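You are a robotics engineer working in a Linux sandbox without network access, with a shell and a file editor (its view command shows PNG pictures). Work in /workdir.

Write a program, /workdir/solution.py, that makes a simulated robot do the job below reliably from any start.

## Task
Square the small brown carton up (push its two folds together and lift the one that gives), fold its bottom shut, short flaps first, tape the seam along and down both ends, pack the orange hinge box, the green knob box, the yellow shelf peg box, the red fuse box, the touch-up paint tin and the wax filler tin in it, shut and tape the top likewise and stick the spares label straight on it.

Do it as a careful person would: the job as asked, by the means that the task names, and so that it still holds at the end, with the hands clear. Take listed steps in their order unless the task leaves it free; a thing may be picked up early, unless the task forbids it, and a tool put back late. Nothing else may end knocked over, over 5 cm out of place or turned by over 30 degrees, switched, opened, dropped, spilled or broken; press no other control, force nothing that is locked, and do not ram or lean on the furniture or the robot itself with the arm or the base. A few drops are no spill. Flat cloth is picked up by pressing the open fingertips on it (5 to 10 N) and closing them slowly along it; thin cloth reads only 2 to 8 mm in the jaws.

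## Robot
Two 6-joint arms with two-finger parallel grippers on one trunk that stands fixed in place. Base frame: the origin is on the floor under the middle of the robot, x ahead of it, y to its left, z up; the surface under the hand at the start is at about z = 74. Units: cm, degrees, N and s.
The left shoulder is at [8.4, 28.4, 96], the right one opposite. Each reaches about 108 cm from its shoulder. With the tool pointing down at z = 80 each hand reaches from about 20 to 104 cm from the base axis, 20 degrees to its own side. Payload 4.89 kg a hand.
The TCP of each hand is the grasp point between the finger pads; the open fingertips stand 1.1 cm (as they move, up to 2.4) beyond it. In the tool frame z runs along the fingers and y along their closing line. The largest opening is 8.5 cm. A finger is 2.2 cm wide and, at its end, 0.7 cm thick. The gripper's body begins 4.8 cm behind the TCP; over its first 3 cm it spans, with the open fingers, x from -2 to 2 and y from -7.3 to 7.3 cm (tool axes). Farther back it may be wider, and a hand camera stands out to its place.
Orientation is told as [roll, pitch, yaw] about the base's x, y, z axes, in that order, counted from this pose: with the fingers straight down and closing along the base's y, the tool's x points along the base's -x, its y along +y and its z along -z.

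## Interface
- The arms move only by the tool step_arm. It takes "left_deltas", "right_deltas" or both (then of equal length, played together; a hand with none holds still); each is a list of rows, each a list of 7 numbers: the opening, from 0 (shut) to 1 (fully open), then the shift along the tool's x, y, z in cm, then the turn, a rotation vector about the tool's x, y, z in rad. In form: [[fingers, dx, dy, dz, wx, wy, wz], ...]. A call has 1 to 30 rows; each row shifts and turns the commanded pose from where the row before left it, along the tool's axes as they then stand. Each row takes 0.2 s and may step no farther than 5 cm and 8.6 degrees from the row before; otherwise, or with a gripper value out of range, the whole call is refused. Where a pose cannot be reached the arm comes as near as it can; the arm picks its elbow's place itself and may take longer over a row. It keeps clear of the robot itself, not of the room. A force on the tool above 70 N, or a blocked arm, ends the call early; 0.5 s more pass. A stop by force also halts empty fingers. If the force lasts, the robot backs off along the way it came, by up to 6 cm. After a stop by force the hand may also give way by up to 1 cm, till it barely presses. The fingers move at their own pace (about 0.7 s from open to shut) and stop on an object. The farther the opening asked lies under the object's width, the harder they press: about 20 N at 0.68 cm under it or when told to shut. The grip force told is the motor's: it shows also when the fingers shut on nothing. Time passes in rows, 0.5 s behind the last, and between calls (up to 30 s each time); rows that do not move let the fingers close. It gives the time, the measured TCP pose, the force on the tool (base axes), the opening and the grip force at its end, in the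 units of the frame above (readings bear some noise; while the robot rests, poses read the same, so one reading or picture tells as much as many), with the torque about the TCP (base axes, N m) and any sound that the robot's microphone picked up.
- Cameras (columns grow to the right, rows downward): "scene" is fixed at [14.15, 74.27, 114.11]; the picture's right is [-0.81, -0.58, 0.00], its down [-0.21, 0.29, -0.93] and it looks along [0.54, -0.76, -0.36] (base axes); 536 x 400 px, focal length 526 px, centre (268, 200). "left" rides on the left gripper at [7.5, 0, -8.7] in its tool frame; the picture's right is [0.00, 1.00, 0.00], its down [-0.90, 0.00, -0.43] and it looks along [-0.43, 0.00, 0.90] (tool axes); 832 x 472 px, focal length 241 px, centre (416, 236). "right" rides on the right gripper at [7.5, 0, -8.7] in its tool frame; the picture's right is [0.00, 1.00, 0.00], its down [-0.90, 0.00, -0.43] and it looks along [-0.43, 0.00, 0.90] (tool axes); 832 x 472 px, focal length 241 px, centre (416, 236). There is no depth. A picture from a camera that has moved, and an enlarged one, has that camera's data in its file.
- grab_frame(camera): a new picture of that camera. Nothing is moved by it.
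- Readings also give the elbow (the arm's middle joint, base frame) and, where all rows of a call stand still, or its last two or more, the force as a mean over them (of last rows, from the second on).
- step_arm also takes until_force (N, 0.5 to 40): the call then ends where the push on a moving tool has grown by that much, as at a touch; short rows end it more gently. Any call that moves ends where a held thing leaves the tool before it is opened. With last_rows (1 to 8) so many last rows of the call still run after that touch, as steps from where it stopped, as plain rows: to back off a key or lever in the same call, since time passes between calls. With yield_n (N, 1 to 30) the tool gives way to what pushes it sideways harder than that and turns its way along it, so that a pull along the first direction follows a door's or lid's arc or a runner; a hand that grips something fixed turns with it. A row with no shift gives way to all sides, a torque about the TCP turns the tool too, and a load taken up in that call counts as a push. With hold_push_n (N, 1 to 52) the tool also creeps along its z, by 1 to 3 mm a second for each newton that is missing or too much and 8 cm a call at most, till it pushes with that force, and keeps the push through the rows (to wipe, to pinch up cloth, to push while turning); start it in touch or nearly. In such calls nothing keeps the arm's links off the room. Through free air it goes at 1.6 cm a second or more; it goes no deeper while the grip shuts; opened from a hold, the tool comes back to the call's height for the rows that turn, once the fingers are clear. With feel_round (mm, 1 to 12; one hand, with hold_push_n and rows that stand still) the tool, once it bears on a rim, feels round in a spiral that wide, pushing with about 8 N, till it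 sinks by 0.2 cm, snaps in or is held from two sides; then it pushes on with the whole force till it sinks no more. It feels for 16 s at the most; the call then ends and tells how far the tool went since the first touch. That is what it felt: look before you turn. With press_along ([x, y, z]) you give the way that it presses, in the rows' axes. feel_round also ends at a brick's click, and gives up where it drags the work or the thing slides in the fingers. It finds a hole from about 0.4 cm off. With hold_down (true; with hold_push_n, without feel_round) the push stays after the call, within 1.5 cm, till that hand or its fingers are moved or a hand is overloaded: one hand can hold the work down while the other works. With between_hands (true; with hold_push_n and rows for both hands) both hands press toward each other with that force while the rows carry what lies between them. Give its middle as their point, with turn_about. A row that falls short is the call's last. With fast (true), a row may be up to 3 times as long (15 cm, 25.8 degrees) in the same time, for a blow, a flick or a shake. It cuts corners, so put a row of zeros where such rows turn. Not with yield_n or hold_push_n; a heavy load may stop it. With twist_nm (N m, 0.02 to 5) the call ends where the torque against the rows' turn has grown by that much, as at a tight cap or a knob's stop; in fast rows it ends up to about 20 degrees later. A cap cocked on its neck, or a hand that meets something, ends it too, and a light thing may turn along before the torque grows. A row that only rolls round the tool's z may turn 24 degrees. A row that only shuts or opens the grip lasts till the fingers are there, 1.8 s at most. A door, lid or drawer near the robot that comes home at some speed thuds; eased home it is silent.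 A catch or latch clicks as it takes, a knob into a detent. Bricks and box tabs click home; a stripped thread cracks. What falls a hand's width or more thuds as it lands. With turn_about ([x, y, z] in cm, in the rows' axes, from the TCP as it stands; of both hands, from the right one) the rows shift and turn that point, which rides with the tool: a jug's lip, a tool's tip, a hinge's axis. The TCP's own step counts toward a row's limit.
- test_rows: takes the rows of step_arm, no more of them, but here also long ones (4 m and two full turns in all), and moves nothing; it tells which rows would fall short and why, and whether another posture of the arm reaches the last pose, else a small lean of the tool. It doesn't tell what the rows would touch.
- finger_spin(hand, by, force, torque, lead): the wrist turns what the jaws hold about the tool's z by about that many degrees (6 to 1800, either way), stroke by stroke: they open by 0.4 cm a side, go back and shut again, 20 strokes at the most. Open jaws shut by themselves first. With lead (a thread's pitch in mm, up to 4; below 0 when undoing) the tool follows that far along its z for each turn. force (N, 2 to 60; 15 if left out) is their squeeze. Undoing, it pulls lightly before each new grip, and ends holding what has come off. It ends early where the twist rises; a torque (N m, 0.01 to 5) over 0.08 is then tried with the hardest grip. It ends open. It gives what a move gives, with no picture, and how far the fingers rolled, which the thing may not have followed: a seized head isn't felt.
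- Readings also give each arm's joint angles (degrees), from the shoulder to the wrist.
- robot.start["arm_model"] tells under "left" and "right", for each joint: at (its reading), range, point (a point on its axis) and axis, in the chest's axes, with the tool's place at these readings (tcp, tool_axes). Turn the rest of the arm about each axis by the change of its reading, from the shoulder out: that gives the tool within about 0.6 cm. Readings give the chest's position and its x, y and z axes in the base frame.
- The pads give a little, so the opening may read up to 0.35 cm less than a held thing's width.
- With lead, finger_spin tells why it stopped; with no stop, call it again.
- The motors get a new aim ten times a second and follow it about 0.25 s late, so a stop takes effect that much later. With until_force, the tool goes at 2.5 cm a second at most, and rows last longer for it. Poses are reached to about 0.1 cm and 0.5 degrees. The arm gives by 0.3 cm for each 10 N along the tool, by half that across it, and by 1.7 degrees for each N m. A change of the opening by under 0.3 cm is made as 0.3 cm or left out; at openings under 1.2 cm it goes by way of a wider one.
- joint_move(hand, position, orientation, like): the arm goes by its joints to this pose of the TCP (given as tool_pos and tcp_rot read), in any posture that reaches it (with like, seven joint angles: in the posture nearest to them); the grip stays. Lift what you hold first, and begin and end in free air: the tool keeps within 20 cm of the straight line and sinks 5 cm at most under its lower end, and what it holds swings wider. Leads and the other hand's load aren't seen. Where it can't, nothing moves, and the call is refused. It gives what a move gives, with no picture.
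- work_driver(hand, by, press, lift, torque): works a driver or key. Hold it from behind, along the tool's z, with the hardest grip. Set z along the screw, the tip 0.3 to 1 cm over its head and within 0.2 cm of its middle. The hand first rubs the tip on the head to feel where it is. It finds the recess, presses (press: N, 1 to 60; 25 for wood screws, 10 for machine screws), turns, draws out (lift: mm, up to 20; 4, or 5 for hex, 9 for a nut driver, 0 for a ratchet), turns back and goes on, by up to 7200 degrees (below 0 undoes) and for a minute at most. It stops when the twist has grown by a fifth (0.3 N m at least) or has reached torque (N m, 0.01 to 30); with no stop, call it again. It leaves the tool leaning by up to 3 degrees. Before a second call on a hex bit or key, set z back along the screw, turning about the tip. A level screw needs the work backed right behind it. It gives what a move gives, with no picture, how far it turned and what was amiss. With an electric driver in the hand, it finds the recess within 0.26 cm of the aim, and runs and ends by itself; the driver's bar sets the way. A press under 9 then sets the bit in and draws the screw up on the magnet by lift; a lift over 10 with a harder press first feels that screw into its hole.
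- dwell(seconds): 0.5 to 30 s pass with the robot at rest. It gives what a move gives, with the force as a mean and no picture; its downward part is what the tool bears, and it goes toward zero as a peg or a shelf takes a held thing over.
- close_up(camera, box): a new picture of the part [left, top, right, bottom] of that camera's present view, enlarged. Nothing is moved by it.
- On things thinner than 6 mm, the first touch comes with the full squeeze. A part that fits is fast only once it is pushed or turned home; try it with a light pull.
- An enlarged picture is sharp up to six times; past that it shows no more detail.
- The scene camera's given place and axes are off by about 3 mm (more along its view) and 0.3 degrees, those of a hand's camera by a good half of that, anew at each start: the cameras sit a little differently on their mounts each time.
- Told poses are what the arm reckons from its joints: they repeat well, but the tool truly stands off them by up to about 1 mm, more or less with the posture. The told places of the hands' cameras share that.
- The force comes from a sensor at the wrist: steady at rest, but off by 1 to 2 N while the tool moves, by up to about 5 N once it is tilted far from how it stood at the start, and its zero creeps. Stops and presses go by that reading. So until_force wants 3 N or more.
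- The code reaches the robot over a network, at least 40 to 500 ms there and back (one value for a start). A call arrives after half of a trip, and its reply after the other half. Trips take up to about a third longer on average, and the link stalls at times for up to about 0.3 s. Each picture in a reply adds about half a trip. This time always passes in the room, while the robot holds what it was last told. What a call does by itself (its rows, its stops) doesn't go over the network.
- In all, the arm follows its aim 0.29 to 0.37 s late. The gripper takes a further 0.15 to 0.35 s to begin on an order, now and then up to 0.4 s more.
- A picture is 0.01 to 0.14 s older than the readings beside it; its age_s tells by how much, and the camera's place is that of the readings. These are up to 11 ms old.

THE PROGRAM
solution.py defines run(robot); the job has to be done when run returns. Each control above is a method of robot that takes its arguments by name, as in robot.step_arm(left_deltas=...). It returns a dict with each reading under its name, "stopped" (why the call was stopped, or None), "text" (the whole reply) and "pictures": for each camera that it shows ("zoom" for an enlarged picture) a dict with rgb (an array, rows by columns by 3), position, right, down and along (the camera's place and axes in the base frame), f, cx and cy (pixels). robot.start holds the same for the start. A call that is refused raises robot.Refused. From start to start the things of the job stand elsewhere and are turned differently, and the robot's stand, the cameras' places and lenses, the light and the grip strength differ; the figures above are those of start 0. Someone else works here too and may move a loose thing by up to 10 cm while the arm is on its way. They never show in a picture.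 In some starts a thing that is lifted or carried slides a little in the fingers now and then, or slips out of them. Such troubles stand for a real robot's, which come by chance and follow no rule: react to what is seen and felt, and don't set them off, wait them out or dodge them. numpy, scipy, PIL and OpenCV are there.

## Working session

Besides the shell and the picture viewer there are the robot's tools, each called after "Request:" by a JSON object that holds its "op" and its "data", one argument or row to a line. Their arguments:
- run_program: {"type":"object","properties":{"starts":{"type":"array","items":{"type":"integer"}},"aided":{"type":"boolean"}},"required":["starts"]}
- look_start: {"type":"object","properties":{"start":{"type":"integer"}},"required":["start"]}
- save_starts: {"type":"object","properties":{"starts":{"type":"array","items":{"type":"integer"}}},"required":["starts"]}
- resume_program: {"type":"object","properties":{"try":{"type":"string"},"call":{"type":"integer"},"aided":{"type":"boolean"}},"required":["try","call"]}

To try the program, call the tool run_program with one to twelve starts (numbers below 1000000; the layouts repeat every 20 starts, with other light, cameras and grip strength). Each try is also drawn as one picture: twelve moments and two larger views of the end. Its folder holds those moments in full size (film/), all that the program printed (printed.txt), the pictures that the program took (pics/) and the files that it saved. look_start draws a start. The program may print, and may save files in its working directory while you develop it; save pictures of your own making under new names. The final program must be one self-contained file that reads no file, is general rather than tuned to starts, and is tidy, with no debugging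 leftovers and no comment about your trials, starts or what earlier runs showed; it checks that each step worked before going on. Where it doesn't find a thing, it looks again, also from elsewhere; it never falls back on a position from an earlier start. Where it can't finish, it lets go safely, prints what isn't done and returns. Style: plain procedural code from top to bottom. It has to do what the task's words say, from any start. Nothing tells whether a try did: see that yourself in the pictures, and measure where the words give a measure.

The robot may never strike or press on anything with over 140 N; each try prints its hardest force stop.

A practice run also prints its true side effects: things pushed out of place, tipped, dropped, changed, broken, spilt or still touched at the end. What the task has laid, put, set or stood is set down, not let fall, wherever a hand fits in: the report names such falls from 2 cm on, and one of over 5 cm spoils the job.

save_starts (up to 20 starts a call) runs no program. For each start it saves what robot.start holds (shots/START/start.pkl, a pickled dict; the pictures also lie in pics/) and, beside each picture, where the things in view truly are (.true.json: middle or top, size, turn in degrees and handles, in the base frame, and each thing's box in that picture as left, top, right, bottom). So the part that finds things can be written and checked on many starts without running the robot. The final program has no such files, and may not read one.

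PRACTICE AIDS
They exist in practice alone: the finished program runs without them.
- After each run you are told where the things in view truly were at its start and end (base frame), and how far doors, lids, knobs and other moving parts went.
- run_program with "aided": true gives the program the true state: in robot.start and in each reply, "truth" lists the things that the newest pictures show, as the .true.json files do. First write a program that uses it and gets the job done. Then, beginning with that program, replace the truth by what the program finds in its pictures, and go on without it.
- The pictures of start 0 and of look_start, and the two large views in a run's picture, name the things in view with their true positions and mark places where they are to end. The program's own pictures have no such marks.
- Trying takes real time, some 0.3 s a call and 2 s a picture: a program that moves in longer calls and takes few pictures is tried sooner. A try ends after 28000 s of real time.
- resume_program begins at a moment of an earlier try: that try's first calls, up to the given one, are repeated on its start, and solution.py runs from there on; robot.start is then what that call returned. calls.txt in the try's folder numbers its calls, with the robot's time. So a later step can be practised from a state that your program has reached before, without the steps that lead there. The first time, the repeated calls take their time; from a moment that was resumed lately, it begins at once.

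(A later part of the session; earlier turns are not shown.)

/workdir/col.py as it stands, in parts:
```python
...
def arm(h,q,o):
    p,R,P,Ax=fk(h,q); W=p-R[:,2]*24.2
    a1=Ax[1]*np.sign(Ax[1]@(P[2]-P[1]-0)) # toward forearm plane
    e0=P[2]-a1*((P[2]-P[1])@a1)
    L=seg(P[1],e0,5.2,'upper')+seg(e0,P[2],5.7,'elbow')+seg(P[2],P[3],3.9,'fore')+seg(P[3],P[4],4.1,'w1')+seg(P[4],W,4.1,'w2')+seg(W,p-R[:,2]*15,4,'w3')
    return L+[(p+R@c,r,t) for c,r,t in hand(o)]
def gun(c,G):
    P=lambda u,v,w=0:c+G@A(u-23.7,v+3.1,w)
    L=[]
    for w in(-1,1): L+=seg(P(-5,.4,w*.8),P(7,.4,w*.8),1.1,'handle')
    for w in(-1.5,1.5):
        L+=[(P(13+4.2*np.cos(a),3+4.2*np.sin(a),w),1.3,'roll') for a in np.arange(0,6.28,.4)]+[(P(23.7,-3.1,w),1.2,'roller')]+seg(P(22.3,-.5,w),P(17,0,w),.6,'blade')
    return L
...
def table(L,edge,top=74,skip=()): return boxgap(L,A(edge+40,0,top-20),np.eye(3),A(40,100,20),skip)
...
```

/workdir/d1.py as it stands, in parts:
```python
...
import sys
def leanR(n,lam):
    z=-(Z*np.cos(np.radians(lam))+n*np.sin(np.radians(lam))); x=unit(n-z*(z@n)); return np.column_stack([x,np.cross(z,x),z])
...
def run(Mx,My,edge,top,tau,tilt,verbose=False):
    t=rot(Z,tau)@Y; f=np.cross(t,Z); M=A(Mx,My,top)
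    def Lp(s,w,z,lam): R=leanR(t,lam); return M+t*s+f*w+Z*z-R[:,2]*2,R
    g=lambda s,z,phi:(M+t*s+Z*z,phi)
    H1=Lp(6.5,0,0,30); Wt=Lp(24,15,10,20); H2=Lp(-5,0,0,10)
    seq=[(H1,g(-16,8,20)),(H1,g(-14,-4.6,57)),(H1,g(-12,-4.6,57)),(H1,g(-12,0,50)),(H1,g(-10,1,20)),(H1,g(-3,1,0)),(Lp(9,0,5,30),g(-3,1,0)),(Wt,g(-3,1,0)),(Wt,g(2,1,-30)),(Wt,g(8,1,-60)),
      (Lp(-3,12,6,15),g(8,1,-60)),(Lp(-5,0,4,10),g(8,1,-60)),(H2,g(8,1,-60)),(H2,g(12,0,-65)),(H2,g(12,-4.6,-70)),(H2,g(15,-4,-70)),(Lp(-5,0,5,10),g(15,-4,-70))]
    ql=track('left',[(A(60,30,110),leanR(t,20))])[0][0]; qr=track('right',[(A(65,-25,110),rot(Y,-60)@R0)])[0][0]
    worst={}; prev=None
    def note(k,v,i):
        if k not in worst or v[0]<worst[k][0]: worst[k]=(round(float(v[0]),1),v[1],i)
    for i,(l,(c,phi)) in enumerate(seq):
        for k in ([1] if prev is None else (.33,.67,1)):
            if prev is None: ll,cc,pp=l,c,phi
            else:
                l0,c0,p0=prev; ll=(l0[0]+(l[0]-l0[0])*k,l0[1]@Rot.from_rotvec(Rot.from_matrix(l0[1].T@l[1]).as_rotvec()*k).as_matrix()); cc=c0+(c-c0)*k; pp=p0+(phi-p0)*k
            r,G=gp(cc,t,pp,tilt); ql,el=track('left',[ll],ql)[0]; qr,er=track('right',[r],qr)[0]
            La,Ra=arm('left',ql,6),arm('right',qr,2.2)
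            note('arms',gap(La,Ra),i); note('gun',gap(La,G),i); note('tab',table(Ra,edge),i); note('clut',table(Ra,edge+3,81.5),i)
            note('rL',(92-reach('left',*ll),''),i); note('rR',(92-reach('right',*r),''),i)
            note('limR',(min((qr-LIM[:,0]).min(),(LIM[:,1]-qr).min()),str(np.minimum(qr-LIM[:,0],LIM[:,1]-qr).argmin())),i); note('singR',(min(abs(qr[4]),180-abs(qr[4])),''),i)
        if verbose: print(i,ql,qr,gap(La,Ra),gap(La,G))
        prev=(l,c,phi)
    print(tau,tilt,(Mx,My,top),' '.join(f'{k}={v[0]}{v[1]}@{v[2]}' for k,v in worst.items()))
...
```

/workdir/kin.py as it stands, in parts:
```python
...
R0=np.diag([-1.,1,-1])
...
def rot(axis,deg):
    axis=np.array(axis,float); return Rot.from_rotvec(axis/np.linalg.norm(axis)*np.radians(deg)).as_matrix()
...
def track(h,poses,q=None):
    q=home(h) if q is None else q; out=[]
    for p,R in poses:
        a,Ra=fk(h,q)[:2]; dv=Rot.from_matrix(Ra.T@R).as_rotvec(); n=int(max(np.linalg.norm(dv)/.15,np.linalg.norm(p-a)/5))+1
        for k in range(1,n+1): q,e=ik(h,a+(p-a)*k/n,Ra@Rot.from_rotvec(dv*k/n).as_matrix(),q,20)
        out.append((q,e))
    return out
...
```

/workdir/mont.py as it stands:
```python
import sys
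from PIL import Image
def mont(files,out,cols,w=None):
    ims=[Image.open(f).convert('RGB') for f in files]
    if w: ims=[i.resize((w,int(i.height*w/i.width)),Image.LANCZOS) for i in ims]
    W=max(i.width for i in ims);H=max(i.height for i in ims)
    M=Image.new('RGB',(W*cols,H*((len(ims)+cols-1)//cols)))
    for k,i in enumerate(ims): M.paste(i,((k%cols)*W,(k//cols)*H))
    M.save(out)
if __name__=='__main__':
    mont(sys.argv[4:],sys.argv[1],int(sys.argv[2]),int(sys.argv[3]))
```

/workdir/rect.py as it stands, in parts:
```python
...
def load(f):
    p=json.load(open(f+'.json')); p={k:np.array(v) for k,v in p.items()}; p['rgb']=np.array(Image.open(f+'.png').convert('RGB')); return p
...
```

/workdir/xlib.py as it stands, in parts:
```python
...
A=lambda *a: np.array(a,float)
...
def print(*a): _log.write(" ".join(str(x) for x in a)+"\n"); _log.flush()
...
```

View /workdir/start0/pics/000_scene.png

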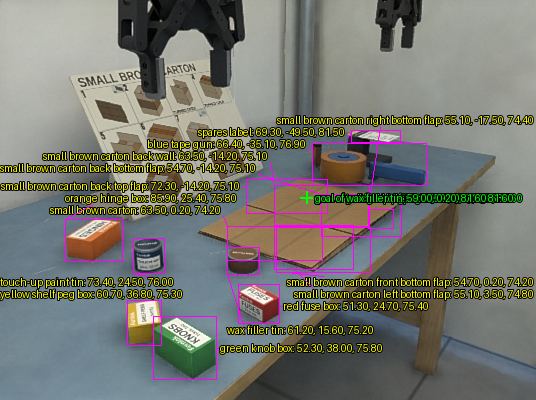

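```bash
cd /workdir && cat tops.py; ls shots/0 shots/0/pics; python3 - <<'E'
import json,glob
t=json.load(open(sorted(glob.glob('shots/0/pics/*scene*.true.json'))[0]))
for x in (t if isinstance(t,list) else t['things']): print(x)
E
```

```text
import numpy as np,pickle,cv2
def plane(p,z,xs,ys):
    X,Y=np.meshgrid(xs,ys,indexing='ij'); d=np.stack([X,Y,np.full_like(X,z)],-1)-p['position']
    zz=d@p['along']; u=p['cx']+p['f']*(d@p['right'])/zz; v=p['cy']+p['f']*(d@p['down'])/zz
    ok=(zz>1)&(u>0)&(v>0)&(u<p['rgb'].shape[1]-1)&(v<p['rgb'].shape[0]-1)
    return cv2.remap(p['rgb'],(u-.5).astype('f4'),(v-.5).astype('f4'),cv2.INTER_LINEAR)*ok[...,None],ok
xs=np.arange(125,30,-.4); ys=np.arange(85,-75,-.4); T=[]
for s in range(20):
    d=pickle.load(open(f'shots/{s}/start.pkl','rb'))['pictures']
    a,oa=plane(d['left'],74,xs,ys); b,ob=plane(d['right'],74,xs,ys)
    mid=(d['left']['position'][1]+d['right']['position'][1])/2
    im=np.where(((ys[None,:]>mid)&oa|~ob)[...,None],a,b).astype('u1').copy()
    for x in(50,60,70): 
        r=int((125-x)/.4); im[r,::6]=(255,255,0)
    im[::6,int(85/.4)]=(255,255,0)
    cv2.putText(im,str(s),(5,20),0,.7,(255,0,0),2); T.append(im)
cv2.imwrite('v/a.png',np.vstack([np.hstack(T[i:i+4]) for i in range(0,20,4)])[...,::-1])
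shots/0:
pics
start.pkl

shots/0/pics:
000_left.json
000_left.png
000_left.true.json
000_right.json
000_right.png
000_right.true.json
000_scene.json
000_scene.png
000_scene.true.json
{'name': 'small brown carton', 'centre': [63.5, 0.2, 74.2], 'size': [21.0, 10.1, 0.4], 'yaw': -90.0, 'tilt': 0, 'foot_top_z': [74.0, 74.3], 'box': [227, 226, 322, 260]}
{'name': 'orange hinge box', 'centre': [85.9, 25.4, 75.8], 'size': [8.5, 5.0, 3.6], 'yaw': 108.0, 'tilt': 0, 'foot_top_z': [74.0, 77.6], 'box': [65, 219, 122, 261]}
{'name': 'small brown carton inside', 'top': [59.0, 0.2, 81.6], 'size': [19.8, 13.3], 'yaw': -90.0}
{'name': 'green knob box', 'centre': [52.3, 38.0, 75.8], 'size': [7.0, 3.6, 3.6], 'yaw': -6.0, 'tilt': 0, 'foot_top_z': [74.0, 77.6], 'box': [153, 316, 216, 379]}
{'name': 'yellow shelf peg box', 'centre': [60.7, 36.8, 75.3], 'size': [5.5, 4.0, 2.6], 'yaw': -38.0, 'tilt': 0, 'foot_top_z': [74.0, 76.6], 'box': [127, 300, 161, 345]}
{'name': 'red fuse box', 'centre': [51.3, 24.7, 75.4], 'size': [5.0, 3.0, 2.8], 'yaw': 172.0, 'tilt': 0, 'foot_top_z': [74.0, 76.8], 'box': [238, 284, 279, 323]}
{'name': 'touch-up paint tin', 'centre': [73.4, 24.5, 76.0], 'size': [4.6, 4.6, 4.0], 'yaw': -132.0, 'tilt': 0, 'foot_top_z': [74.0, 78.0], 'box': [133, 238, 164, 273]}
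{'name': 'wax filler tin', 'centre': [61.2, 15.6, 75.2], 'size': [5.0, 5.0, 2.4], 'yaw': 25.0, 'tilt': 0, 'foot_top_z': [74.0, 76.4], 'box': [227, 247, 259, 274]}
{'name': 'spares label', 'centre': [69.3, -49.5, 81.5], 'size': [7.0, 10.5, 0.0], 'yaw': -90.0, 'tilt': 0, 'foot_top_z': [81.4, 81.6], 'box': [351, 130, 400, 142]}
{'name': 'small brown carton back bottom flap', 'centre': [54.7, -14.2, 75.1], 'handles': [[51.9, -17.6, 75.1]], 'moves': 'turns', 'axis': [0.0, -1.0, 0.0], 'pivot': [58.4, -14.2, 75.1], 'now': 0.0, 'shut_open': [90.0, 0.0], 'box': [321, 194, 401, 236]}
{'name': 'small brown carton right bottom flap', 'centre': [55.1, -17.5, 74.4], 'handles': [[52.3, -15.2, 74.3]], 'moves': 'turns', 'axis': [0.0, 1.0, -0.03], 'pivot': [58.8, -17.5, 74.4], 'now': -0.0, 'shut_open': [90.0, 0.0], 'box': [368, 209, 393, 228]}
{'name': 'small brown carton back wall', 'centre': [63.5, -14.2, 75.1], 'moves': 'turns', 'axis': [-1.0, 0.0, 0.0], 'pivot': [63.5, -24.7, 74.9], 'now': 178.0, 'shut_open': [90.0, 0.0], 'box': [274, 185, 369, 226]}
{'name': 'blue tape gun', 'centre': [66.4, -35.1, 76.9], 'size': [30.7, 12.5, 5.8], 'yaw': 2.0, 'tilt': 0, 'foot_top_z': [74.0, 79.8], 'handles': [[57.1, -37.2, 76.9]], 'box': [312, 143, 426, 185]}
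{'name': 'small brown carton back top flap', 'centre': [72.3, -14.2, 75.1], 'handles': [[75.1, -14.2, 75.1]], 'moves': 'turns', 'axis': [0.0, 1.0, 0.0], 'pivot': [68.6, -14.2, 75.1], 'now': 0.0, 'shut_open': [90.0, 0.0], 'box': [246, 179, 327, 213]}
{'name': 'small brown carton front bottom flap', 'centre': [54.7, 0.2, 74.2], 'handles': [[51.9, 3.6, 74.2]], 'moves': 'turns', 'axis': [0.0, 1.0, 0.0], 'pivot': [58.4, 0.2, 74.2], 'now': 0.0, 'shut_open': [90.0, 0.0], 'box': [276, 227, 370, 272]}
{'name': 'small brown carton left bottom flap', 'centre': [55.1, 3.5, 74.8], 'handles': [[52.3, 1.2, 74.9]], 'moves': 'turns', 'axis': [0.0, -1.0, 0.03], 'pivot': [58.8, 3.5, 74.8], 'now': 0.0, 'shut_open': [90.0, 0.0], 'box': [274, 225, 353, 269]}
```

```bash
cd /workdir && cat > truth.py <<'E'
import json,glob,numpy as np
def truth(s):
    T={}
    for f in glob.glob(f'/workdir/shots/{s}/pics/*.true.json'):
        t=json.load(open(f))
        for x in (t if isinstance(t,list) else t['things']): T[x['name'].replace('small brown carton','c')]=x
    return T
E
python3 - <<'E'
from truth import *
import pickle
names=set()
for s in range(20):
    T=truth(s); names|=set(T)
    d=pickle.load(open(f'shots/{s}/start.pkl','rb'))
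    f=lambda n:'%.0f,%.0f,%d'%(T[n]['centre'][0],T[n]['centre'][1],T[n]['yaw']) if n in T else '-'
    print(s,'C',f('c'),'|O',f('orange hinge box'),'G',f('green knob box'),'Y',f('yellow shelf peg box'),'R',f('red fuse box'),'P',f('touch-up paint tin'),'W',f('wax filler tin'),'|gun',f('blue tape gun'),'lab',f('spares label'))
print(names)
E
python3 tops.py
```

```text
0 C 64,0,-90 |O 86,25,108 G 52,38,-6 Y 61,37,-38 R 51,25,172 P 73,24,-132 W 61,16,25 |gun 66,-35,2 lab 69,-50,-90
1 C 74,0,-90 |O 60,30,127 G 81,37,162 Y 90,6,47 R 68,19,166 P 79,17,-12 W 91,36,-136 |gun 76,-35,2 lab 79,-50,-90
2 C 72,2,-70 |O 90,25,-151 G 75,38,37 Y 94,7,-16 R 77,24,104 P 86,35,106 W 98,40,-157 |gun - lab 83,-46,-104
3 C 72,0,-90 |O 73,18,17 G 68,29,-98 Y 85,33,-114 R 64,18,-167 P 84,16,-20 W 97,32,23 |gun 76,-36,-1 lab 90,-52,-51
4 C 63,14,-88 |O 63,45,64 G 73,48,-26 Y 62,30,-155 R 90,21,51 P 90,36,128 W 88,44,-165 |gun - lab 74,-40,-90
5 C 73,13,-71 |O 103,41,70 G 87,50,-103 Y 101,29,-38 R 88,40,60 P 88,21,104 W 67,45,143 |gun 83,-22,13 lab 73,-43,-95
6 C 67,21,-77 |O 65,51,40 G 88,31,20 Y 80,44,-73 R 67,36,-10 P 56,44,-96 W 81,59,90 |gun 69,-16,2 lab 62,-31,-129
7 C 62,16,-87 |O 52,42,-4 G 73,44,26 Y 83,-4,-104 R 68,35,-1 P 84,10,-86 W 86,36,-140 |gun 73,-33,-6 lab 66,-49,-101
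8 C 62,12,-70 |O 84,30,-4 G 72,41,-144 Y 73,32,74 R 78,19,141 P 92,40,67 W 61,36,28 |gun - lab 73,-48,-118
9 C 68,10,-90 |O 60,41,-101 G 89,31,-44 Y 55,26,-156 R 74,26,44 P 74,43,-168 W 76,36,65 |gun - lab 74,-40,-90
10 C 64,12,-87 |O 54,41,161 G 76,40,-26 Y 66,40,-136 R 82,22,40 P 82,15,179 W 72,58,-155 |gun 68,-23,0 lab 80,-38,-85
11 C 72,4,-83 |O 69,30,-65 G 88,36,-102 Y 80,38,142 R 98,28,36 P 89,22,-40 W 99,17,-92 |gun 85,-32,-6 lab 94,-48,-75
12 C 60,1,-105 |O 58,44,56 G 79,26,-70 Y 76,36,-41 R 66,22,33 P 82,10,-94 W 62,31,149 |gun 70,-28,0 lab 81,-46,-69
13 C 76,16,-64 |O 92,56,-13 G 78,39,-25 Y 93,21,-13 R 93,30,-66 P 66,32,-48 W 90,46,-169 |gun 80,-18,-9 lab 94,-34,-100
14 C 68,19,-75 |O 93,40,-120 G 75,46,102 Y 68,39,5 R 89,22,97 P 81,38,-142 W 88,56,39 |gun 74,-15,3 lab 66,-31,-103
15 C 80,13,-105 |O 77,59,129 G 85,45,113 Y 92,35,86 R 99,44,85 P 94,56,7 W 77,36,-39 |gun 86,-19,5 lab 77,-34,-76
16 C 76,22,-88 |O 64,60,153 G 80,40,65 Y 63,48,-162 R 93,20,149 P 68,38,-4 W 82,53,58 |gun 76,-12,0 lab 76,-29,-118
17 C 75,11,-93 |O 59,35,-135 G 56,51,-60 Y 80,46,-167 R 72,28,-29 P 80,58,41 W 84,36,-127 |gun 71,-20,-14 lab 75,-36,-83
18 C 71,18,-124 |O 67,50,-93 G 76,36,-49 Y 58,49,-100 R 66,38,173 P 86,33,158 W 55,32,23 |gun 72,-17,3 lab 74,-31,-111
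19 C 70,15,-72 |O 60,45,-50 G 79,45,121 Y 81,33,-172 R 71,37,51 P 85,22,-149 W 62,35,-24 |gun 73,-17,13 lab 82,-34,-111
{'c', 'c left bottom flap', 'c right bottom flap', 'c back bottom flap', 'c left wall', 'touch-up paint tin', 'c front top flap', 'label dispenser', 'spares label', 'blue tape gun', 'wax filler tin', 'c back wall', 'c inside', 'c back top flap', 'green knob box', 'c front bottom flap', 'red fuse box', 'c left top flap', 'orange hinge box', 'yellow shelf peg box'}
```

View /workdir/v/a.png

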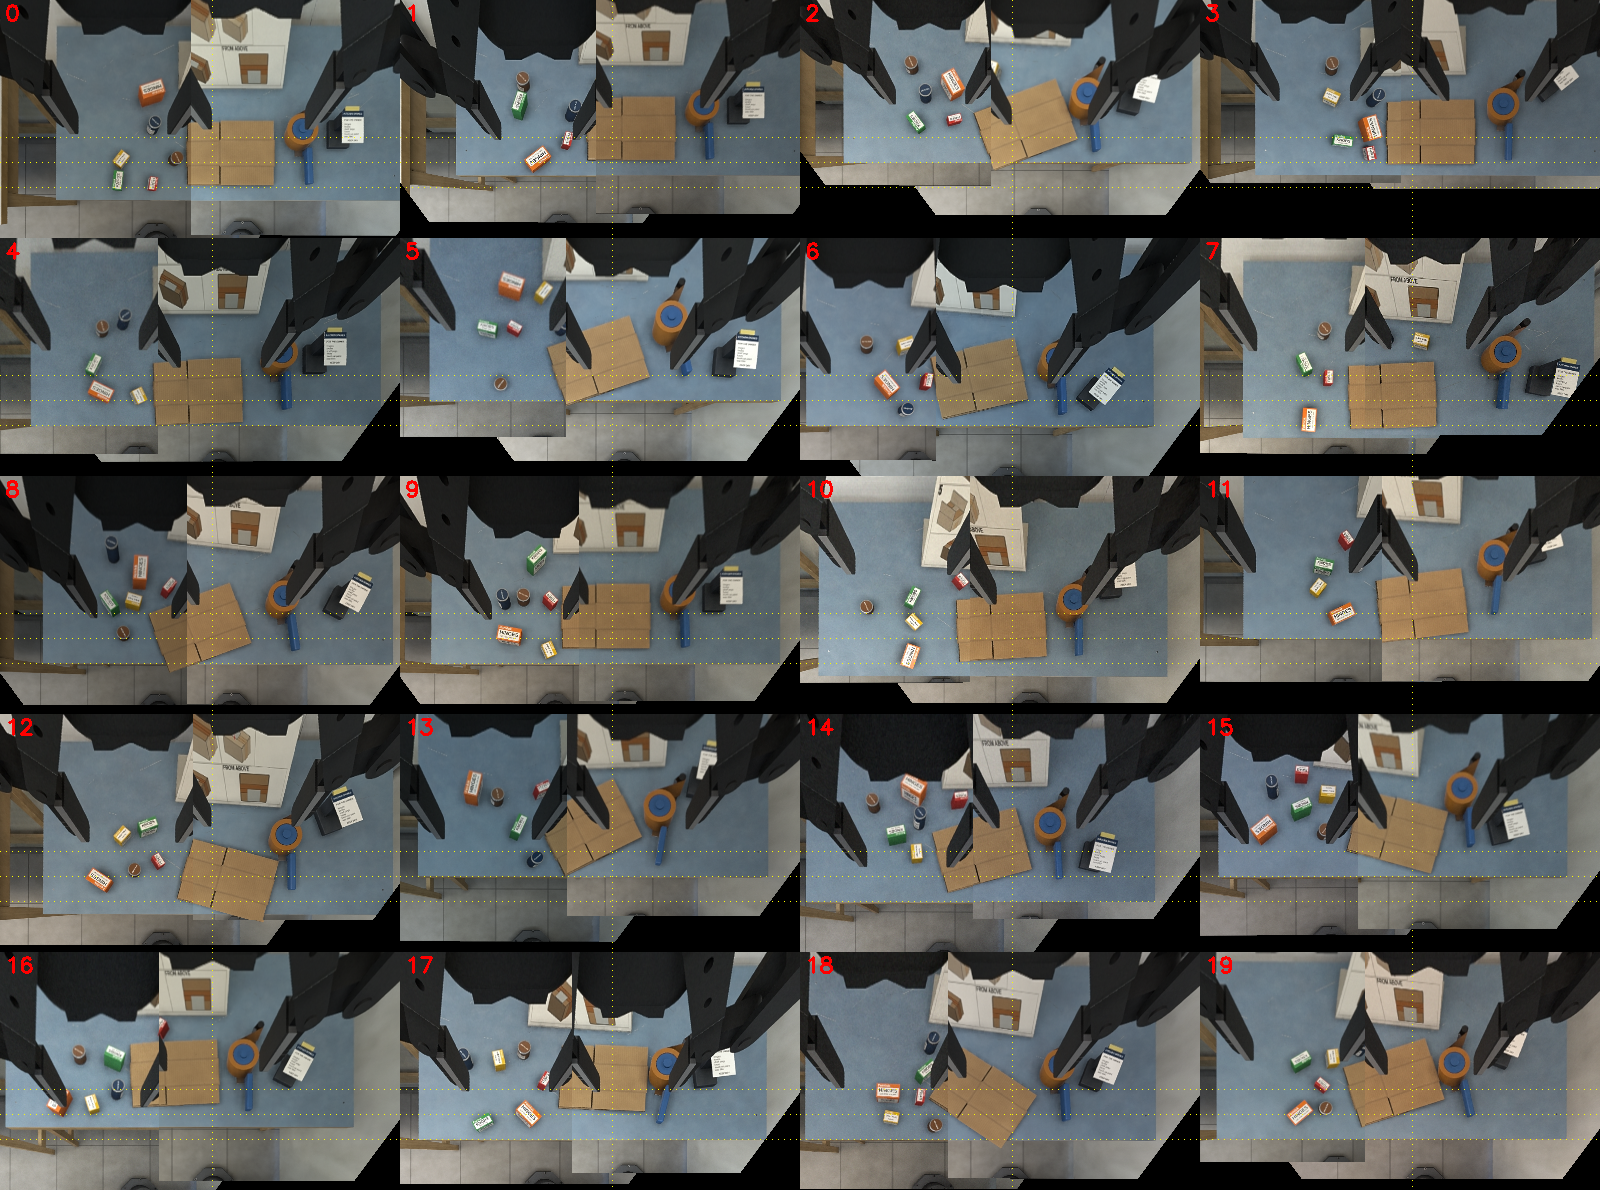

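```bash
cd /workdir && python3 - <<'E'
from d1 import *
run(66,5,55,91.85,10,0,True)
run(66,5,55,84.8,10,0,True)
print(LIM)
E
```

```text
0 [  4.3  21.6 103.1 132.9  61.  -73.6] [   5.2   20.6  116.3  226.9   85.2 -160. ] (np.float64(30.451083886613), 'box/link') (np.float64(21.419515443078428), 'box/roller')
1 [  4.3  21.6 103.1 132.9  61.  -73.6] [  -3.6   49.9  118.   257.9   76.4 -123. ] (np.float64(32.599743317145006), 'finger/box') (np.float64(19.32797116370944), 'finger/roller')
2 [  4.3  21.6 103.1 132.9  61.  -73.6] [  -0.9   50.   117.7  257.6   79.1 -123. ] (np.float64(30.634472653325837), 'finger/box') (np.float64(17.410422408590485), 'finger/roller')
3 [  4.3  21.6 103.1 132.9  61.  -73.6] [   0.6   40.   119.4  249.4   80.6 -130. ] (np.float64(30.51325672945385), 'finger/box') (np.float64(16.661123240927193), 'finger/roller')
4 [  4.3  21.6 103.1 132.9  61.  -73.6] [  13.2   30.5  115.4  235.9   93.2 -160. ] (np.float64(22.347145183200986), 'box/link') (np.float64(14.66030983431867), 'finger/roller')
5 [  4.3  21.6 103.1 132.9  61.  -73.6] [  29.5   33.6  103.7  227.3  109.5 -180. ] (np.float64(10.949295733469947), 'box/link') (np.float64(7.748496953498475), 'finger/roller')
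6 [  1.9  16.5 101.4 124.7  60.7 -76.4] [  29.5   33.6  103.7  227.3  109.5 -180. ] (np.float64(10.937103769162878), 'box/link') (np.float64(11.115846044813745), 'finger/roller')
7 [ -9.6  27.   73.9 101.1  70.  -89.6] [  29.5   33.6  103.7  227.3  109.5 -180. ] (np.float64(28.819367925095406), 'box/finger') (np.float64(28.355646532918026), 'finger/roller')
8 [ -9.6  27.   73.9 101.1  70.  -89.6] [  43.8   44.6   84.3  218.9  123.8 -210. ] (np.float64(16.095048587976162), 'inner/finger') (np.float64(14.838707213843858), 'box/handle')
9 [ -9.6  27.   73.9 101.1  70.  -89.6] [  53.6   62.9   57.2  210.1  133.6 -240. ] (np.float64(6.964011725996842), 'link/finger') (np.float64(6.554090570185426), 'link/handle')
10 [ 13.7  40.9  57.9 105.   76.3 -65.5] [  53.6   62.9   57.2  210.1  133.6 -240. ] (np.float64(9.789073107997853), 'fore/link') (np.float64(7.882582778808831), 'cam/roll')
11 [ 21.   31.3  75.8 112.3  81.4 -58.6] [  53.6   62.9   57.2  210.1  133.6 -240. ] (np.float64(7.094105480667844), 'fore/link') (np.float64(2.9351042427157035), 'cam/roll')
12 [ 21.   33.2  79.  117.4  81.4 -58.6] [  53.6   62.9   57.2  210.1  133.6 -240. ] (np.float64(3.7913328825530197), 'fore/link') (np.float64(3.082912341063216), 'cam/roll')
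13 [ 21.   33.2  79.  117.4  81.4 -58.6] [  56.4   71.4   42.9  204.4  136.4 -245. ] (np.float64(8.201908002293429), 'fore/link') (np.float64(5.765035510386267), 'w1/roll')
14 [ 21.   33.2  79.  117.4  81.4 -58.6] [  56.9   78.3   37.9  206.2  136.9 -250. ] (np.float64(13.897617131250536), 'fore/link') (np.float64(9.118243002524249), 'cam/roll')
15 [ 21.   33.2  79.  117.4  81.4 -58.6] [  58.3   83.9   25.   198.9  138.3 -250. ] (np.float64(15.061760579661899), 'fore/link') (np.float64(11.278332530798794), 'w1/roll')
16 [ 21.   30.9  74.9 111.   81.4 -58.6] [  58.3   83.9   25.   198.9  138.3 -250. ] (np.float64(16.80497566789576), 'upper/elbow') (np.float64(13.375780789717533), 'cam/roll')
10 0 (66, 5, 91.85) arms=3.8fore/link@12 gun=2.4cam/roll@11 tab=9.3w1@1 clut=7.0w1@1 rL=9.7@10 rR=11.5@15 limR=-75.05@14 singR=41.7@16
0 [  4.3  27.9 106.6 142.6  61.  -73.6] [   5.2   29.1  118.3  237.4   85.2 -160. ] (np.float64(30.450940887656103), 'box/link') (np.float64(21.419499737747966), 'box/roller')
1 [  4.3  27.9 106.6 142.6  61.  -73.6] [  -3.6   60.4  114.1  264.4   76.4 -123. ] (np.float64(32.59967354332291), 'finger/box') (np.float64(19.32796316869467), 'finger/roller')
2 [  4.3  27.9 106.6 142.6  61.  -73.6] [  -0.9   60.4  113.8  264.1   79.1 -123. ] (np.float64(30.634398015488124), 'finger/box') (np.float64(17.410418380383593), 'finger/roller')
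3 [  4.3  27.9 106.6 142.6  61.  -73.6] [   0.6   50.4  117.3  257.7   80.6 -130. ] (np.float64(30.513155114216673), 'finger/box') (np.float64(16.661073465192825), 'finger/roller')
4 [  4.3  27.9 106.6 142.6  61.  -73.6] [  13.2   39.7  115.5  245.2   93.2 -160. ] (np.float64(22.34701713465044), 'box/link') (np.float64(14.66024842057292), 'finger/roller')
5 [  4.3  27.9 106.6 142.6  61.  -73.6] [  29.5   41.3  104.5  235.8  109.5 -180. ] (np.float64(10.949161219324726), 'box/link') (np.float64(7.748424374227212), 'finger/roller')
6 [  1.9  21.8 106.2 134.8  60.7 -76.4] [  29.5   41.3  104.5  235.8  109.5 -180. ] (np.float64(10.937121919139317), 'box/link') (np.float64(11.115848271458441), 'finger/roller')
7 [ -9.6  29.6  80.6 110.4  70.  -89.6] [  29.5   41.3  104.5  235.8  109.5 -180. ] (np.float64(28.819394285605423), 'box/finger') (np.float64(28.355679968908966), 'finger/roller')
8 [ -9.6  29.6  80.6 110.4  70.  -89.6] [  43.8   51.    84.8  225.8  123.8 -210. ] (np.float64(16.09506516504154), 'inner/finger') (np.float64(14.83875005027727), 'box/handle')
9 [ -9.6  29.6  80.6 110.4  70.  -89.6] [  53.6   69.    56.1  215.1  133.6 -240. ] (np.float64(6.9641073705623775), 'link/finger') (np.float64(6.554153536834502), 'link/handle')
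10 [ 13.7  43.4  64.1 113.7  76.3 -65.5] [  53.6   69.    56.1  215.1  133.6 -240. ] (np.float64(11.34725343398186), 'fore/link') (np.float64(7.882850156750787), 'cam/roll')
11 [ 21.   34.9  81.1 121.2  81.4 -58.6] [  53.6   69.    56.1  215.1  133.6 -240. ] (np.float64(7.438791255654817), 'w1/link') (np.float64(2.935163097774736), 'cam/roll')
12 [ 21.   37.5  83.2 125.9  81.4 -58.6] [  53.6   69.    56.1  215.1  133.6 -240. ] (np.float64(4.202360746183212), 'fore/link') (np.float64(3.082912420475796), 'cam/roll')
13 [ 21.   37.5  83.2 125.9  81.4 -58.6] [  56.4   77.8   40.7  208.5  136.4 -245. ] (np.float64(8.936456388931438), 'fore/link') (np.float64(5.765037333333159), 'w1/roll')
14 [ 21.   37.5  83.2 125.9  81.4 -58.6] [  56.9   85.9   32.7  208.7  136.9 -250. ] (np.float64(14.196974556769431), 'w1/link') (np.float64(9.118243946455037), 'cam/roll')
15 [ 21.   37.5  83.2 125.9  81.4 -58.6] [  58.3   92.6   17.2  199.8  138.3 -250. ] (np.float64(15.691231104203904), 'fore/link') (np.float64(11.278334421588562), 'w1/roll')
16 [ 21.   34.3  80.4 119.9  81.4 -58.6] [  58.3   92.6   17.2  199.8  138.3 -250. ] (np.float64(18.5166966380291), 'upper/elbow') (np.float64(13.375790030441985), 'cam/roll')
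10 0 (66, 5, 84.8) arms=4.2fore/link@12 gun=2.4cam/roll@11 tab=4.4w1@1 clut=0.9link@2 rL=11.7@10 rR=11.4@16 limR=-75.05@14 singR=41.7@16
[[-170.  170.]
 [ -95.  112.]
 [   2.  164.]
 [ -66.  273.]
 [-170.  170.]
 [-175.  175.]]
```

```bash
cd /workdir && sed -i "s|qr=track('right',\[(A(65,-25,110),rot(Y,-60)@R0)\])\[0\]\[0\]|qr=ik('right',*gp(M-t*16+Z*8,t,20,tilt)[0],A(5,20,90,20,-85,20) if FLIP else A(5,20,116,227,85,20-180),200)[0]|; s|^def leanR|FLIP=True\ndef leanR|" d1.py && python3 - <<'E'
import d1
from d1 import *
run(66,5,55,84.8,10,0,True)
for tau,tilt in[(0,0),(10,0),(20,0),(30,0),(20,15),(30,37),(45,37)]:
    for Mx,My,edge in[(60,-8,45),(60,8,45),(70,-5,60),(70,8,60)]:
        for top in(91.85,84.8): run(Mx,My,edge,top,tau,tilt)
E
```

```text
0 [  4.3  27.9 106.6 142.6  61.  -73.6] [  5.2   9.3 107.8  27.1 -85.2  20. ] (np.float64(30.449549408347224), 'box/link') (np.float64(21.419499737747966), 'box/roller')
1 [  4.3  27.9 106.6 142.6  61.  -73.6] [ -3.6  31.1 120.3  61.4 -76.4  57. ] (np.float64(32.59965575691559), 'finger/box') (np.float64(19.32796316869467), 'finger/roller')
2 [  4.3  27.9 106.6 142.6  61.  -73.6] [ -0.9  31.2 119.9  61.2 -79.1  57. ] (np.float64(30.63439415062055), 'finger/box') (np.float64(17.410418380383593), 'finger/roller')
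3 [  4.3  27.9 106.6 142.6  61.  -73.6] [  0.6  22.7 118.2  50.9 -80.6  50. ] (np.float64(30.51314047106343), 'finger/box') (np.float64(16.661073465192825), 'finger/roller')
4 [  4.3  27.9 106.6 142.6  61.  -73.6] [ 13.3  16.8 110.2  37.  -93.2  20. ] (np.float64(22.34700507110648), 'box/link') (np.float64(14.66024842057292), 'finger/roller')
5 [  4.3  27.9 106.6 142.6  61.  -73.6] [  29.5   22.5   97.8   30.3 -109.5   -0. ] (np.float64(10.949037511322421), 'box/link') (np.float64(7.748424374227212), 'finger/roller')
6 [  1.9  21.8 106.2 134.8  60.7 -76.4] [  29.5   22.5   97.8   30.3 -109.5   -0. ] (np.float64(10.937046392824548), 'box/link') (np.float64(11.115848271458441), 'finger/roller')
7 [ -9.6  29.6  80.6 110.4  70.  -89.6] [  29.5   22.5   97.8   30.3 -109.5   -0. ] (np.float64(28.819386336267158), 'box/finger') (np.float64(28.355679968908966), 'finger/roller')
8 [ -9.6  29.6  80.6 110.4  70.  -89.6] [  43.8   35.4   78.8   24.2 -123.8  -30. ] (np.float64(16.0950731369217), 'inner/finger') (np.float64(14.83875005027727), 'box/handle')
9 [ -9.6  29.6  80.6 110.4  70.  -89.6] [  53.6   54.3   53.8   18.1 -133.6  -60. ] (np.float64(6.964076439441289), 'link/finger') (np.float64(6.554153536834502), 'link/handle')
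10 [ 13.7  43.4  64.1 113.7  76.3 -65.5] [  53.6   54.3   53.8   18.1 -133.6  -60. ] (np.float64(8.011629855401848), 'upper/w1') (np.float64(7.882850156750787), 'cam/roll')
11 [ 21.   34.9  81.1 121.2  81.4 -58.6] [  53.6   54.3   53.8   18.1 -133.6  -60. ] (np.float64(4.004209908030168), 'w1/w1') (np.float64(2.935163097774736), 'cam/roll')
12 [ 21.   37.5  83.2 125.9  81.4 -58.6] [  53.6   54.3   53.8   18.1 -133.6  -60. ] (np.float64(2.5986174674170996), 'fore/w1') (np.float64(3.082912420475796), 'cam/roll')
13 [ 21.   37.5  83.2 125.9  81.4 -58.6] [  56.4   63.    40.4   13.3 -136.4  -65. ] (np.float64(2.486610947400022), 'fore/w1') (np.float64(5.765037333333159), 'w1/roll')
14 [ 21.   37.5  83.2 125.9  81.4 -58.6] [  56.9   68.    39.5   17.4 -136.9  -70. ] (np.float64(7.537403231599841), 'fore/w1') (np.float64(9.118243946455037), 'cam/roll')
15 [ 21.   37.5  83.2 125.9  81.4 -58.6] [  58.3   73.7   26.7   10.4 -138.3  -70. ] (np.float64(7.539964954016368), 'fore/w1') (np.float64(11.278334421588562), 'w1/roll')
16 [ 21.   34.3  80.4 119.9  81.4 -58.6] [  58.3   73.7   26.7   10.4 -138.3  -70. ] (np.float64(11.07929870609171), 'fore/w1') (np.float64(13.375790030441985), 'cam/roll')
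10 0 (66, 5, 84.8) arms=2.1fore/w1@13 gun=2.4cam/roll@11 tab=8.4link@2 clut=0.9link@2 rL=11.7@10 rR=11.4@16 limR=24.72@16 singR=41.7@16
0 0 (60, -8, 91.85) arms=-0.2fore/w1@13 gun=2.4cam/roll@11 tab=15.4link@1 clut=7.9link@1 rL=7.0@10 rR=19.4@16 limR=23.62@1 singR=34.6@15
0 0 (60, -8, 84.8) arms=1.2fore/w1@13 gun=2.4cam/roll@11 tab=8.4link@2 clut=0.9link@2 rL=9.0@10 rR=19.2@15 limR=21.42@1 singR=34.6@15
0 0 (60, 8, 91.85) arms=-2.5fore/w1@12 gun=2.4cam/roll@11 tab=15.4link@1 clut=7.9link@1 rL=14.5@10 rR=4.5@15 limR=-0.02@16 singR=30.4@14
0 0 (60, 8, 84.8) arms=-1.5fore/w1@12 gun=2.4cam/roll@11 tab=8.4link@2 clut=0.9link@2 rL=16.7@10 rR=4.4@15 limR=-2.02@13 singR=29.8@15
0 0 (70, -5, 91.85) arms=-2.2elbow/w1@10 gun=2.4cam/roll@11 tab=15.4link@1 clut=7.9link@1 rL=0.5@10 rR=12.2@16 limR=24.42@15 singR=39.3@15
0 0 (70, -5, 84.8) arms=-0.5fore/w1@13 gun=2.4cam/roll@11 tab=8.4link@2 clut=0.9link@1 rL=2.3@10 rR=12.1@16 limR=28.72@16 singR=39.3@15
0 0 (70, 8, 91.85) arms=-0.8fore/w1@12 gun=2.4cam/roll@11 tab=15.4link@1 clut=7.9link@1 rL=5.8@10 rR=0.7@16 limR=8.72@9 singR=36.5@16
0 0 (70, 8, 84.8) arms=-1.0fore/w1@12 gun=2.4cam/roll@11 tab=8.4link@2 clut=0.9link@1 rL=7.8@10 rR=0.6@16 limR=7.72@16 singR=36.2@16
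10 0 (60, -8, 91.85) arms=3.4w1/w1@12 gun=2.4cam/roll@11 tab=15.4link@1 clut=7.9link@1 rL=8.7@10 rR=25.8@16 limR=32.52@2 singR=43.2@16
10 0 (60, -8, 84.8) arms=3.4w1/w1@12 gun=2.4cam/roll@11 tab=8.4link@2 clut=0.9link@2 rL=10.7@10 rR=25.6@15 limR=30.72@2 singR=43.2@16
10 0 (60, 8, 91.85) arms=0.8fore/w1@13 gun=2.4cam/roll@11 tab=15.4link@1 clut=7.9link@1 rL=16.0@10 rR=10.7@15 limR=12.62@16 singR=36.9@16
10 0 (60, 8, 84.8) arms=1.9fore/w1@13 gun=2.4cam/roll@11 tab=8.4link@2 clut=0.9link@2 rL=18.2@10 rR=10.6@16 limR=19.22@16 singR=36.9@16
10 0 (70, -5, 91.85) arms=-1.4elbow/w1@10 gun=2.4cam/roll@11 tab=15.4link@1 clut=7.9link@1 rL=2.1@10 rR=18.9@16 limR=38.54@15 singR=48.5@15
10 0 (70, -5, 84.8) arms=3.0elbow/w1@10 gun=2.4cam/roll@11 tab=8.4link@2 clut=0.9link@2 rL=4.0@10 rR=18.7@15 limR=38.54@15 singR=48.5@15
10 0 (70, 8, 91.85) arms=-0.1fore/w1@13 gun=2.4cam/roll@11 tab=15.4link@1 clut=7.9link@1 rL=7.3@10 rR=7.2@16 limR=-6.82@14 singR=43.7@15
10 0 (70, 8, 84.8) arms=1.2fore/w1@13 gun=2.4cam/roll@11 tab=8.4link@2 clut=0.9link@2 rL=9.2@10 rR=7.0@15 limR=4.32@15 singR=43.4@15
20 0 (60, -8, 91.85) arms=5.0w1/w1@12 gun=2.4cam/roll@11 tab=15.4link@1 clut=7.9link@1 rL=10.6@10 rR=32.5@15 limR=42.64@15 singR=45.0@1
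20 0 (60, -8, 84.8) arms=5.0w1/w1@12 gun=2.4cam/roll@11 tab=8.4link@2 clut=0.9link@2 rL=12.7@10 rR=32.3@15 limR=41.32@2 singR=45.0@1
20 0 (60, 8, 91.85) arms=3.5w1/w1@12 gun=2.4cam/roll@11 tab=15.4link@1 clut=7.9link@1 rL=17.7@10 rR=17.3@16 limR=35.84@16 singR=45.8@16
20 0 (60, 8, 84.8) arms=3.5w1/w1@12 gun=2.4cam/roll@11 tab=8.4link@2 clut=0.9link@2 rL=19.9@10 rR=17.1@15 limR=35.84@16 singR=45.8@16
20 0 (70, -5, 91.85) arms=2.9elbow/w1@10 gun=2.4cam/roll@11 tab=15.4link@1 clut=7.9link@1 rL=3.9@10 rR=25.8@15 limR=48.64@16 singR=53.1@1
20 0 (70, -5, 84.8) arms=5.0fore/link@12 gun=2.4cam/roll@11 tab=8.4link@2 clut=0.9link@2 rL=5.8@10 rR=25.7@16 limR=48.64@16 singR=53.1@1
20 0 (70, 8, 91.85) arms=3.8fore/link@12 gun=2.4cam/roll@11 tab=15.4link@1 clut=7.9link@1 rL=8.9@10 rR=14.0@15 limR=34.02@16 singR=52.5@16
20 0 (70, 8, 84.8) arms=3.9w1/w1@12 gun=2.4cam/roll@11 tab=8.4link@2 clut=0.9link@2 rL=10.9@10 rR=13.9@16 limR=37.32@16 singR=52.5@16
30 0 (60, -8, 91.85) arms=6.7link/finger@10 gun=2.4cam/roll@11 tab=15.4link@1 clut=7.9link@1 rL=12.6@10 rR=39.5@15 limR=51.82@8 singR=36.9@1
30 0 (60, -8, 84.8) arms=6.7link/finger@10 gun=2.4cam/roll@11 tab=8.4link@2 clut=0.9link@2 rL=14.7@10 rR=39.3@15 limR=45.52@8 singR=36.9@1
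30 0 (60, 8, 91.85) arms=5.1w1/w1@12 gun=2.4cam/roll@11 tab=15.4link@1 clut=7.9link@1 rL=19.5@10 rR=24.2@16 limR=45.64@16 singR=55.6@16
30 0 (60, 8, 84.8) arms=5.1w1/w1@12 gun=2.4cam/roll@11 tab=8.4link@2 clut=0.9link@2 rL=21.8@10 rR=24.0@16 limR=45.64@16 singR=55.6@16
30 0 (70, -5, 91.85) arms=5.4fore/link@12 gun=2.4cam/roll@11 tab=15.4link@1 clut=7.9link@1 rL=5.9@10 rR=32.3@0 limR=59.94@16 singR=43.7@1
30 0 (70, -5, 84.8) arms=6.4fore/link@12 gun=2.4cam/roll@11 tab=8.4link@2 clut=0.9link@2 rL=7.8@10 rR=32.4@1 limR=59.94@16 singR=43.7@1
30 0 (70, 8, 91.85) arms=5.1fore/link@12 gun=2.4cam/roll@11 tab=15.4link@1 clut=7.9link@1 rL=10.7@10 rR=21.1@16 limR=52.94@15 singR=56.4@1
30 0 (70, 8, 84.8) arms=5.8fore/link@12 gun=2.4cam/roll@11 tab=8.4link@2 clut=0.9link@2 rL=12.8@10 rR=20.9@16 limR=52.94@15 singR=56.4@1
20 15 (60, -8, 91.85) arms=2.2upper/w1@10 gun=2.4cam/roll@11 tab=16.4link@1 clut=8.9link@1 rL=10.6@10 rR=27.3@15 limR=25.04@16 singR=29.3@1
20 15 (60, -8, 84.8) arms=4.7fore/w1@13 gun=2.4cam/roll@11 tab=9.4link@2 clut=1.9link@2 rL=12.7@10 rR=27.4@16 limR=25.04@16 singR=29.3@1
20 15 (60, 8, 91.85) arms=-0.9fore/w1@12 gun=2.4cam/roll@11 tab=16.4link@1 clut=8.9link@1 rL=17.7@10 rR=11.9@16 limR=-2.02@15 singR=29.6@16
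20 15 (60, 8, 84.8) arms=0.7fore/w1@12 gun=2.4cam/roll@11 tab=9.4link@2 clut=1.9link@2 rL=19.9@10 rR=11.9@15 limR=13.32@16 singR=29.4@15
20 15 (70, -5, 91.85) arms=-2.7elbow/w1@10 gun=2.4cam/roll@11 tab=16.4link@1 clut=8.9link@1 rL=3.9@10 rR=21.0@15 limR=30.94@16 singR=37.2@1
20 15 (70, -5, 84.8) arms=1.3elbow/w1@10 gun=2.4cam/roll@11 tab=9.4link@2 clut=1.9link@2 rL=5.8@10 rR=21.1@16 limR=30.94@16 singR=37.2@1
20 15 (70, 8, 91.85) arms=-1.9fore/w1@13 gun=2.4cam/roll@11 tab=16.4link@1 clut=8.9link@1 rL=8.9@10 rR=9.0@16 limR=-2.02@13 singR=36.5@16
20 15 (70, 8, 84.8) arms=-0.3fore/w1@13 gun=2.4cam/roll@11 tab=9.4link@2 clut=1.9link@2 rL=10.9@10 rR=9.0@15 limR=-4.92@15 singR=36.2@15
30 37 (60, -8, 91.85) arms=-0.8upper/w1@10 gun=2.4cam/roll@11 tab=17.7link@1 clut=10.2link@1 rL=12.6@10 rR=26.1@15 limR=5.93@0 singR=19.2@2
30 37 (60, -8, 84.8) arms=0.9fore/w1@12 gun=2.4cam/roll@11 tab=10.7link@2 clut=3.2link@2 rL=14.7@10 rR=26.5@16 limR=12.14@15 singR=19.2@2
30 37 (60, 8, 91.85) arms=-3.5fore/w1@12 gun=2.4cam/roll@11 tab=17.7link@1 clut=10.2link@1 rL=19.5@10 rR=10.5@16 limR=4.72@16 singR=19.3@15
30 37 (60, 8, 84.8) arms=-1.1fore/w1@12 gun=2.4cam/roll@11 tab=10.7link@2 clut=3.2link@2 rL=21.8@10 rR=10.8@16 limR=-4.32@16 singR=19.6@16
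30 37 (70, -5, 91.85) arms=-3.6elbow/w1@10 gun=2.4cam/roll@11 tab=17.7link@1 clut=10.2link@1 rL=5.9@10 rR=20.4@0 limR=-4.53@0 singR=20.4@1
30 37 (70, -5, 84.8) arms=-1.6fore/w1@13 gun=2.4cam/roll@11 tab=10.7link@2 clut=3.2link@2 rL=7.8@10 rR=20.8@15 limR=9.33@0 singR=20.4@1
30 37 (70, 8, 91.85) arms=-3.5fore/w1@12 gun=2.4cam/roll@11 tab=17.7link@1 clut=10.2link@1 rL=10.7@10 rR=8.2@16 limR=-2.33@0 singR=25.4@16
30 37 (70, 8, 84.8) arms=-3.3fore/w1@12 gun=2.4cam/roll@11 tab=10.7link@2 clut=3.2link@2 rL=12.8@10 rR=8.5@16 limR=4.32@16 singR=24.9@15
45 37 (60, -8, 91.85) arms=0.0upper/w1@15 gun=2.4cam/roll@11 tab=17.7link@1 clut=10.2link@1 rL=13.3@16 rR=19.1@1 limR=-37.43@1 singR=20.1@2
45 37 (60, -8, 84.8) arms=2.0upper/w1@13 gun=2.4cam/roll@11 tab=10.7link@2 clut=3.2link@2 rL=15.4@16 rR=19.4@1 limR=-32.43@1 singR=20.1@2
45 37 (60, 8, 91.85) arms=-2.3upper/w1@13 gun=2.4cam/roll@11 tab=17.7link@1 clut=10.2link@1 rL=22.4@16 rR=19.4@0 limR=-10.73@0 singR=19.9@1
45 37 (60, 8, 84.8) arms=-1.3upper/w1@13 gun=2.4cam/roll@11 tab=10.7link@2 clut=3.2link@2 rL=24.8@16 rR=20.2@1 limR=1.13@1 singR=19.9@1
45 37 (70, -5, 91.85) arms=-2.8elbow/w1@13 gun=2.4cam/roll@11 tab=17.0link@2 clut=9.5link@2 rL=7.8@16 rR=9.6@1 limR=-26.13@2 singR=18.7@2
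45 37 (70, -5, 84.8) arms=0.2upper/w1@13 gun=2.4cam/roll@11 tab=10.7link@2 clut=3.2link@2 rL=9.8@16 rR=9.9@1 limR=-21.03@1 singR=19.0@2
45 37 (70, 8, 91.85) arms=-0.3upper/w1@10 gun=2.4cam/roll@11 tab=16.8link@2 clut=9.3link@2 rL=13.7@10 rR=9.9@1 limR=-11.63@0 singR=20.8@2
45 37 (70, 8, 84.8) arms=2.0upper/w1@10 gun=2.4cam/roll@11 tab=10.3link@2 clut=2.8link@2 rL=15.8@10 rR=10.2@1 limR=-60.52@9 singR=20.9@2
```

```bash
cd /workdir
python3 - <<'E'
from col import *
def gp(c,t,phi,tilt):
    s,k=np.sin(np.radians(phi)),np.cos(np.radians(phi))
    u=-Z*k+t*s; v=-Z*s-t*k; G=np.column_stack([u,v,np.cross(u,v)])
    return (c+G@A(3.5-23.7,3.5,.3),G@rot(Y,-tilt)@R0),gun(c,G)
for Mx,My,edge in[(60,-10,45),(60,8,45),(70,8,60)]:
  for top in(91.85,84.8):
    M=A(Mx,My,top); t=Y; R=rot(Y,-35)@R0
    q=track('right',[(A(62,-30,100),R)])[0][0]; print((Mx,My,top),q)
    for s,z,phi in[(-22,12,57),(-12,-4.6,57),(-10,1,25),(2.5,1,10)]:
        P,G=gp(M+t*s+Z*z,t,phi,35); q,e=track('right',[P],q)[0]; print('   ',q,round(e,2),'%.1f %s'%table(arm('right',q,2),edge))
E
```

```text
(60, -10, 91.85) [ -1.9   3.7 124.6 163.3  88.9  -1.6]
    [ -50.9   -4.8  130.8  150.5   20.1 -182.1] 0.0 30.6 upper
    [ -39.4   26.1  143.3  215.7   26.9 -158.4] 0.0 17.9 link
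    [ -15.6   -7.3  135.1  182.1   63.  -168.4] 0.01 33.1 finger
    [  18.1    1.5  120.7  177.3   99.2 -161.5] 0.0 35.8 finger
(60, -10, 84.8) [ -1.9   3.7 124.6 163.3  88.9  -1.6]
    [ -50.9    4.1  136.1  164.7   20.1 -182.1] 0.0 27.4 link
    [ -39.4   41.7  141.7  229.8   26.9 -158.4] 0.0 10.8 link
    [ -15.6    2.8  140.3  197.4   63.  -168.4] 0.01 26.1 finger
    [  18.1    8.5  126.   189.6   99.2 -161.5] 0.0 28.8 finger
(60, 8, 91.85) [ -1.9   3.7 124.6 163.3  88.9  -1.6]
    [ -27.4   -2.7  137.2  192.8   36.4 -144.4] 0.0 34.2 w1
    [ -10.2   31.   140.   237.6   51.8 -133. ] 0.0 17.6 w1
    [  14.2    3.6  125.4  187.7   88.1 -151.5] 0.01 33.1 finger
    [  37.7   17.1  101.3  169.8  115.  -149.3] 0.0 35.8 finger
(60, 8, 84.8) [ -1.9   3.7 124.6 163.3  88.9  -1.6]
    [ -27.4    8.9  141.5  208.6   36.4 -144.4] 0.0 27.4 w1
    [ -10.2   45.5  137.9  249.9   51.8 -133. ] 0.0 10.8 link
    [  14.2   12.2  129.8  200.6   88.1 -151.5] 0.01 26.1 finger
    [  37.7   22.4  105.9  179.8  115.  -149.2] 0.0 28.8 finger
(70, 8, 91.85) [ -1.9   3.7 124.6 163.3  88.9  -1.6]
    [ -21.    11.8  121.6  195.6   42.  -139.4] 0.0 34.5 link
    [  -7.8   35.9  123.7  226.9   54.  -131.8] 0.0 17.9 link
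    [  11.3   14.6  112.   185.2   85.6 -153.1] 0.0 33.1 finger
    [  31.9   25.7   89.1  167.8  110.4 -153.1] 0.0 35.8 finger
(70, 8, 84.8) [ -1.9   3.7 124.6 163.3  88.9  -1.6]
    [ -21.    20.5  124.8  207.5   42.  -139.4] 0.0 27.4 link
    [  -7.8   46.8  122.   236.1   54.  -131.8] 0.0 10.8 link
    [  11.3   21.6  115.8  195.9   85.6 -153.1] 0.0 26.1 finger
    [  31.9   30.4   93.5  176.9  110.4 -153.1] 0.0 28.8 finger
```

```bash
cd /workdir && python3 mont.py v/a.png 2 832 shots/2/pics/000_left.png shots/9/pics/000_left.png shots/14/pics/000_right.png shots/7/pics/000_right.png; cat shots/2/pics/000_left.json
```

```text
{"position": [62.14, 32.61, 106.62], "right": [0.0004, 1.0, 0.0], "down": [0.9026, -0.0004, 0.4305], "along": [0.4305, -0.0002, -0.9026], "f": 241.3, "cx": 416.0, "cy": 236.0, "age_s": 0.022}
```

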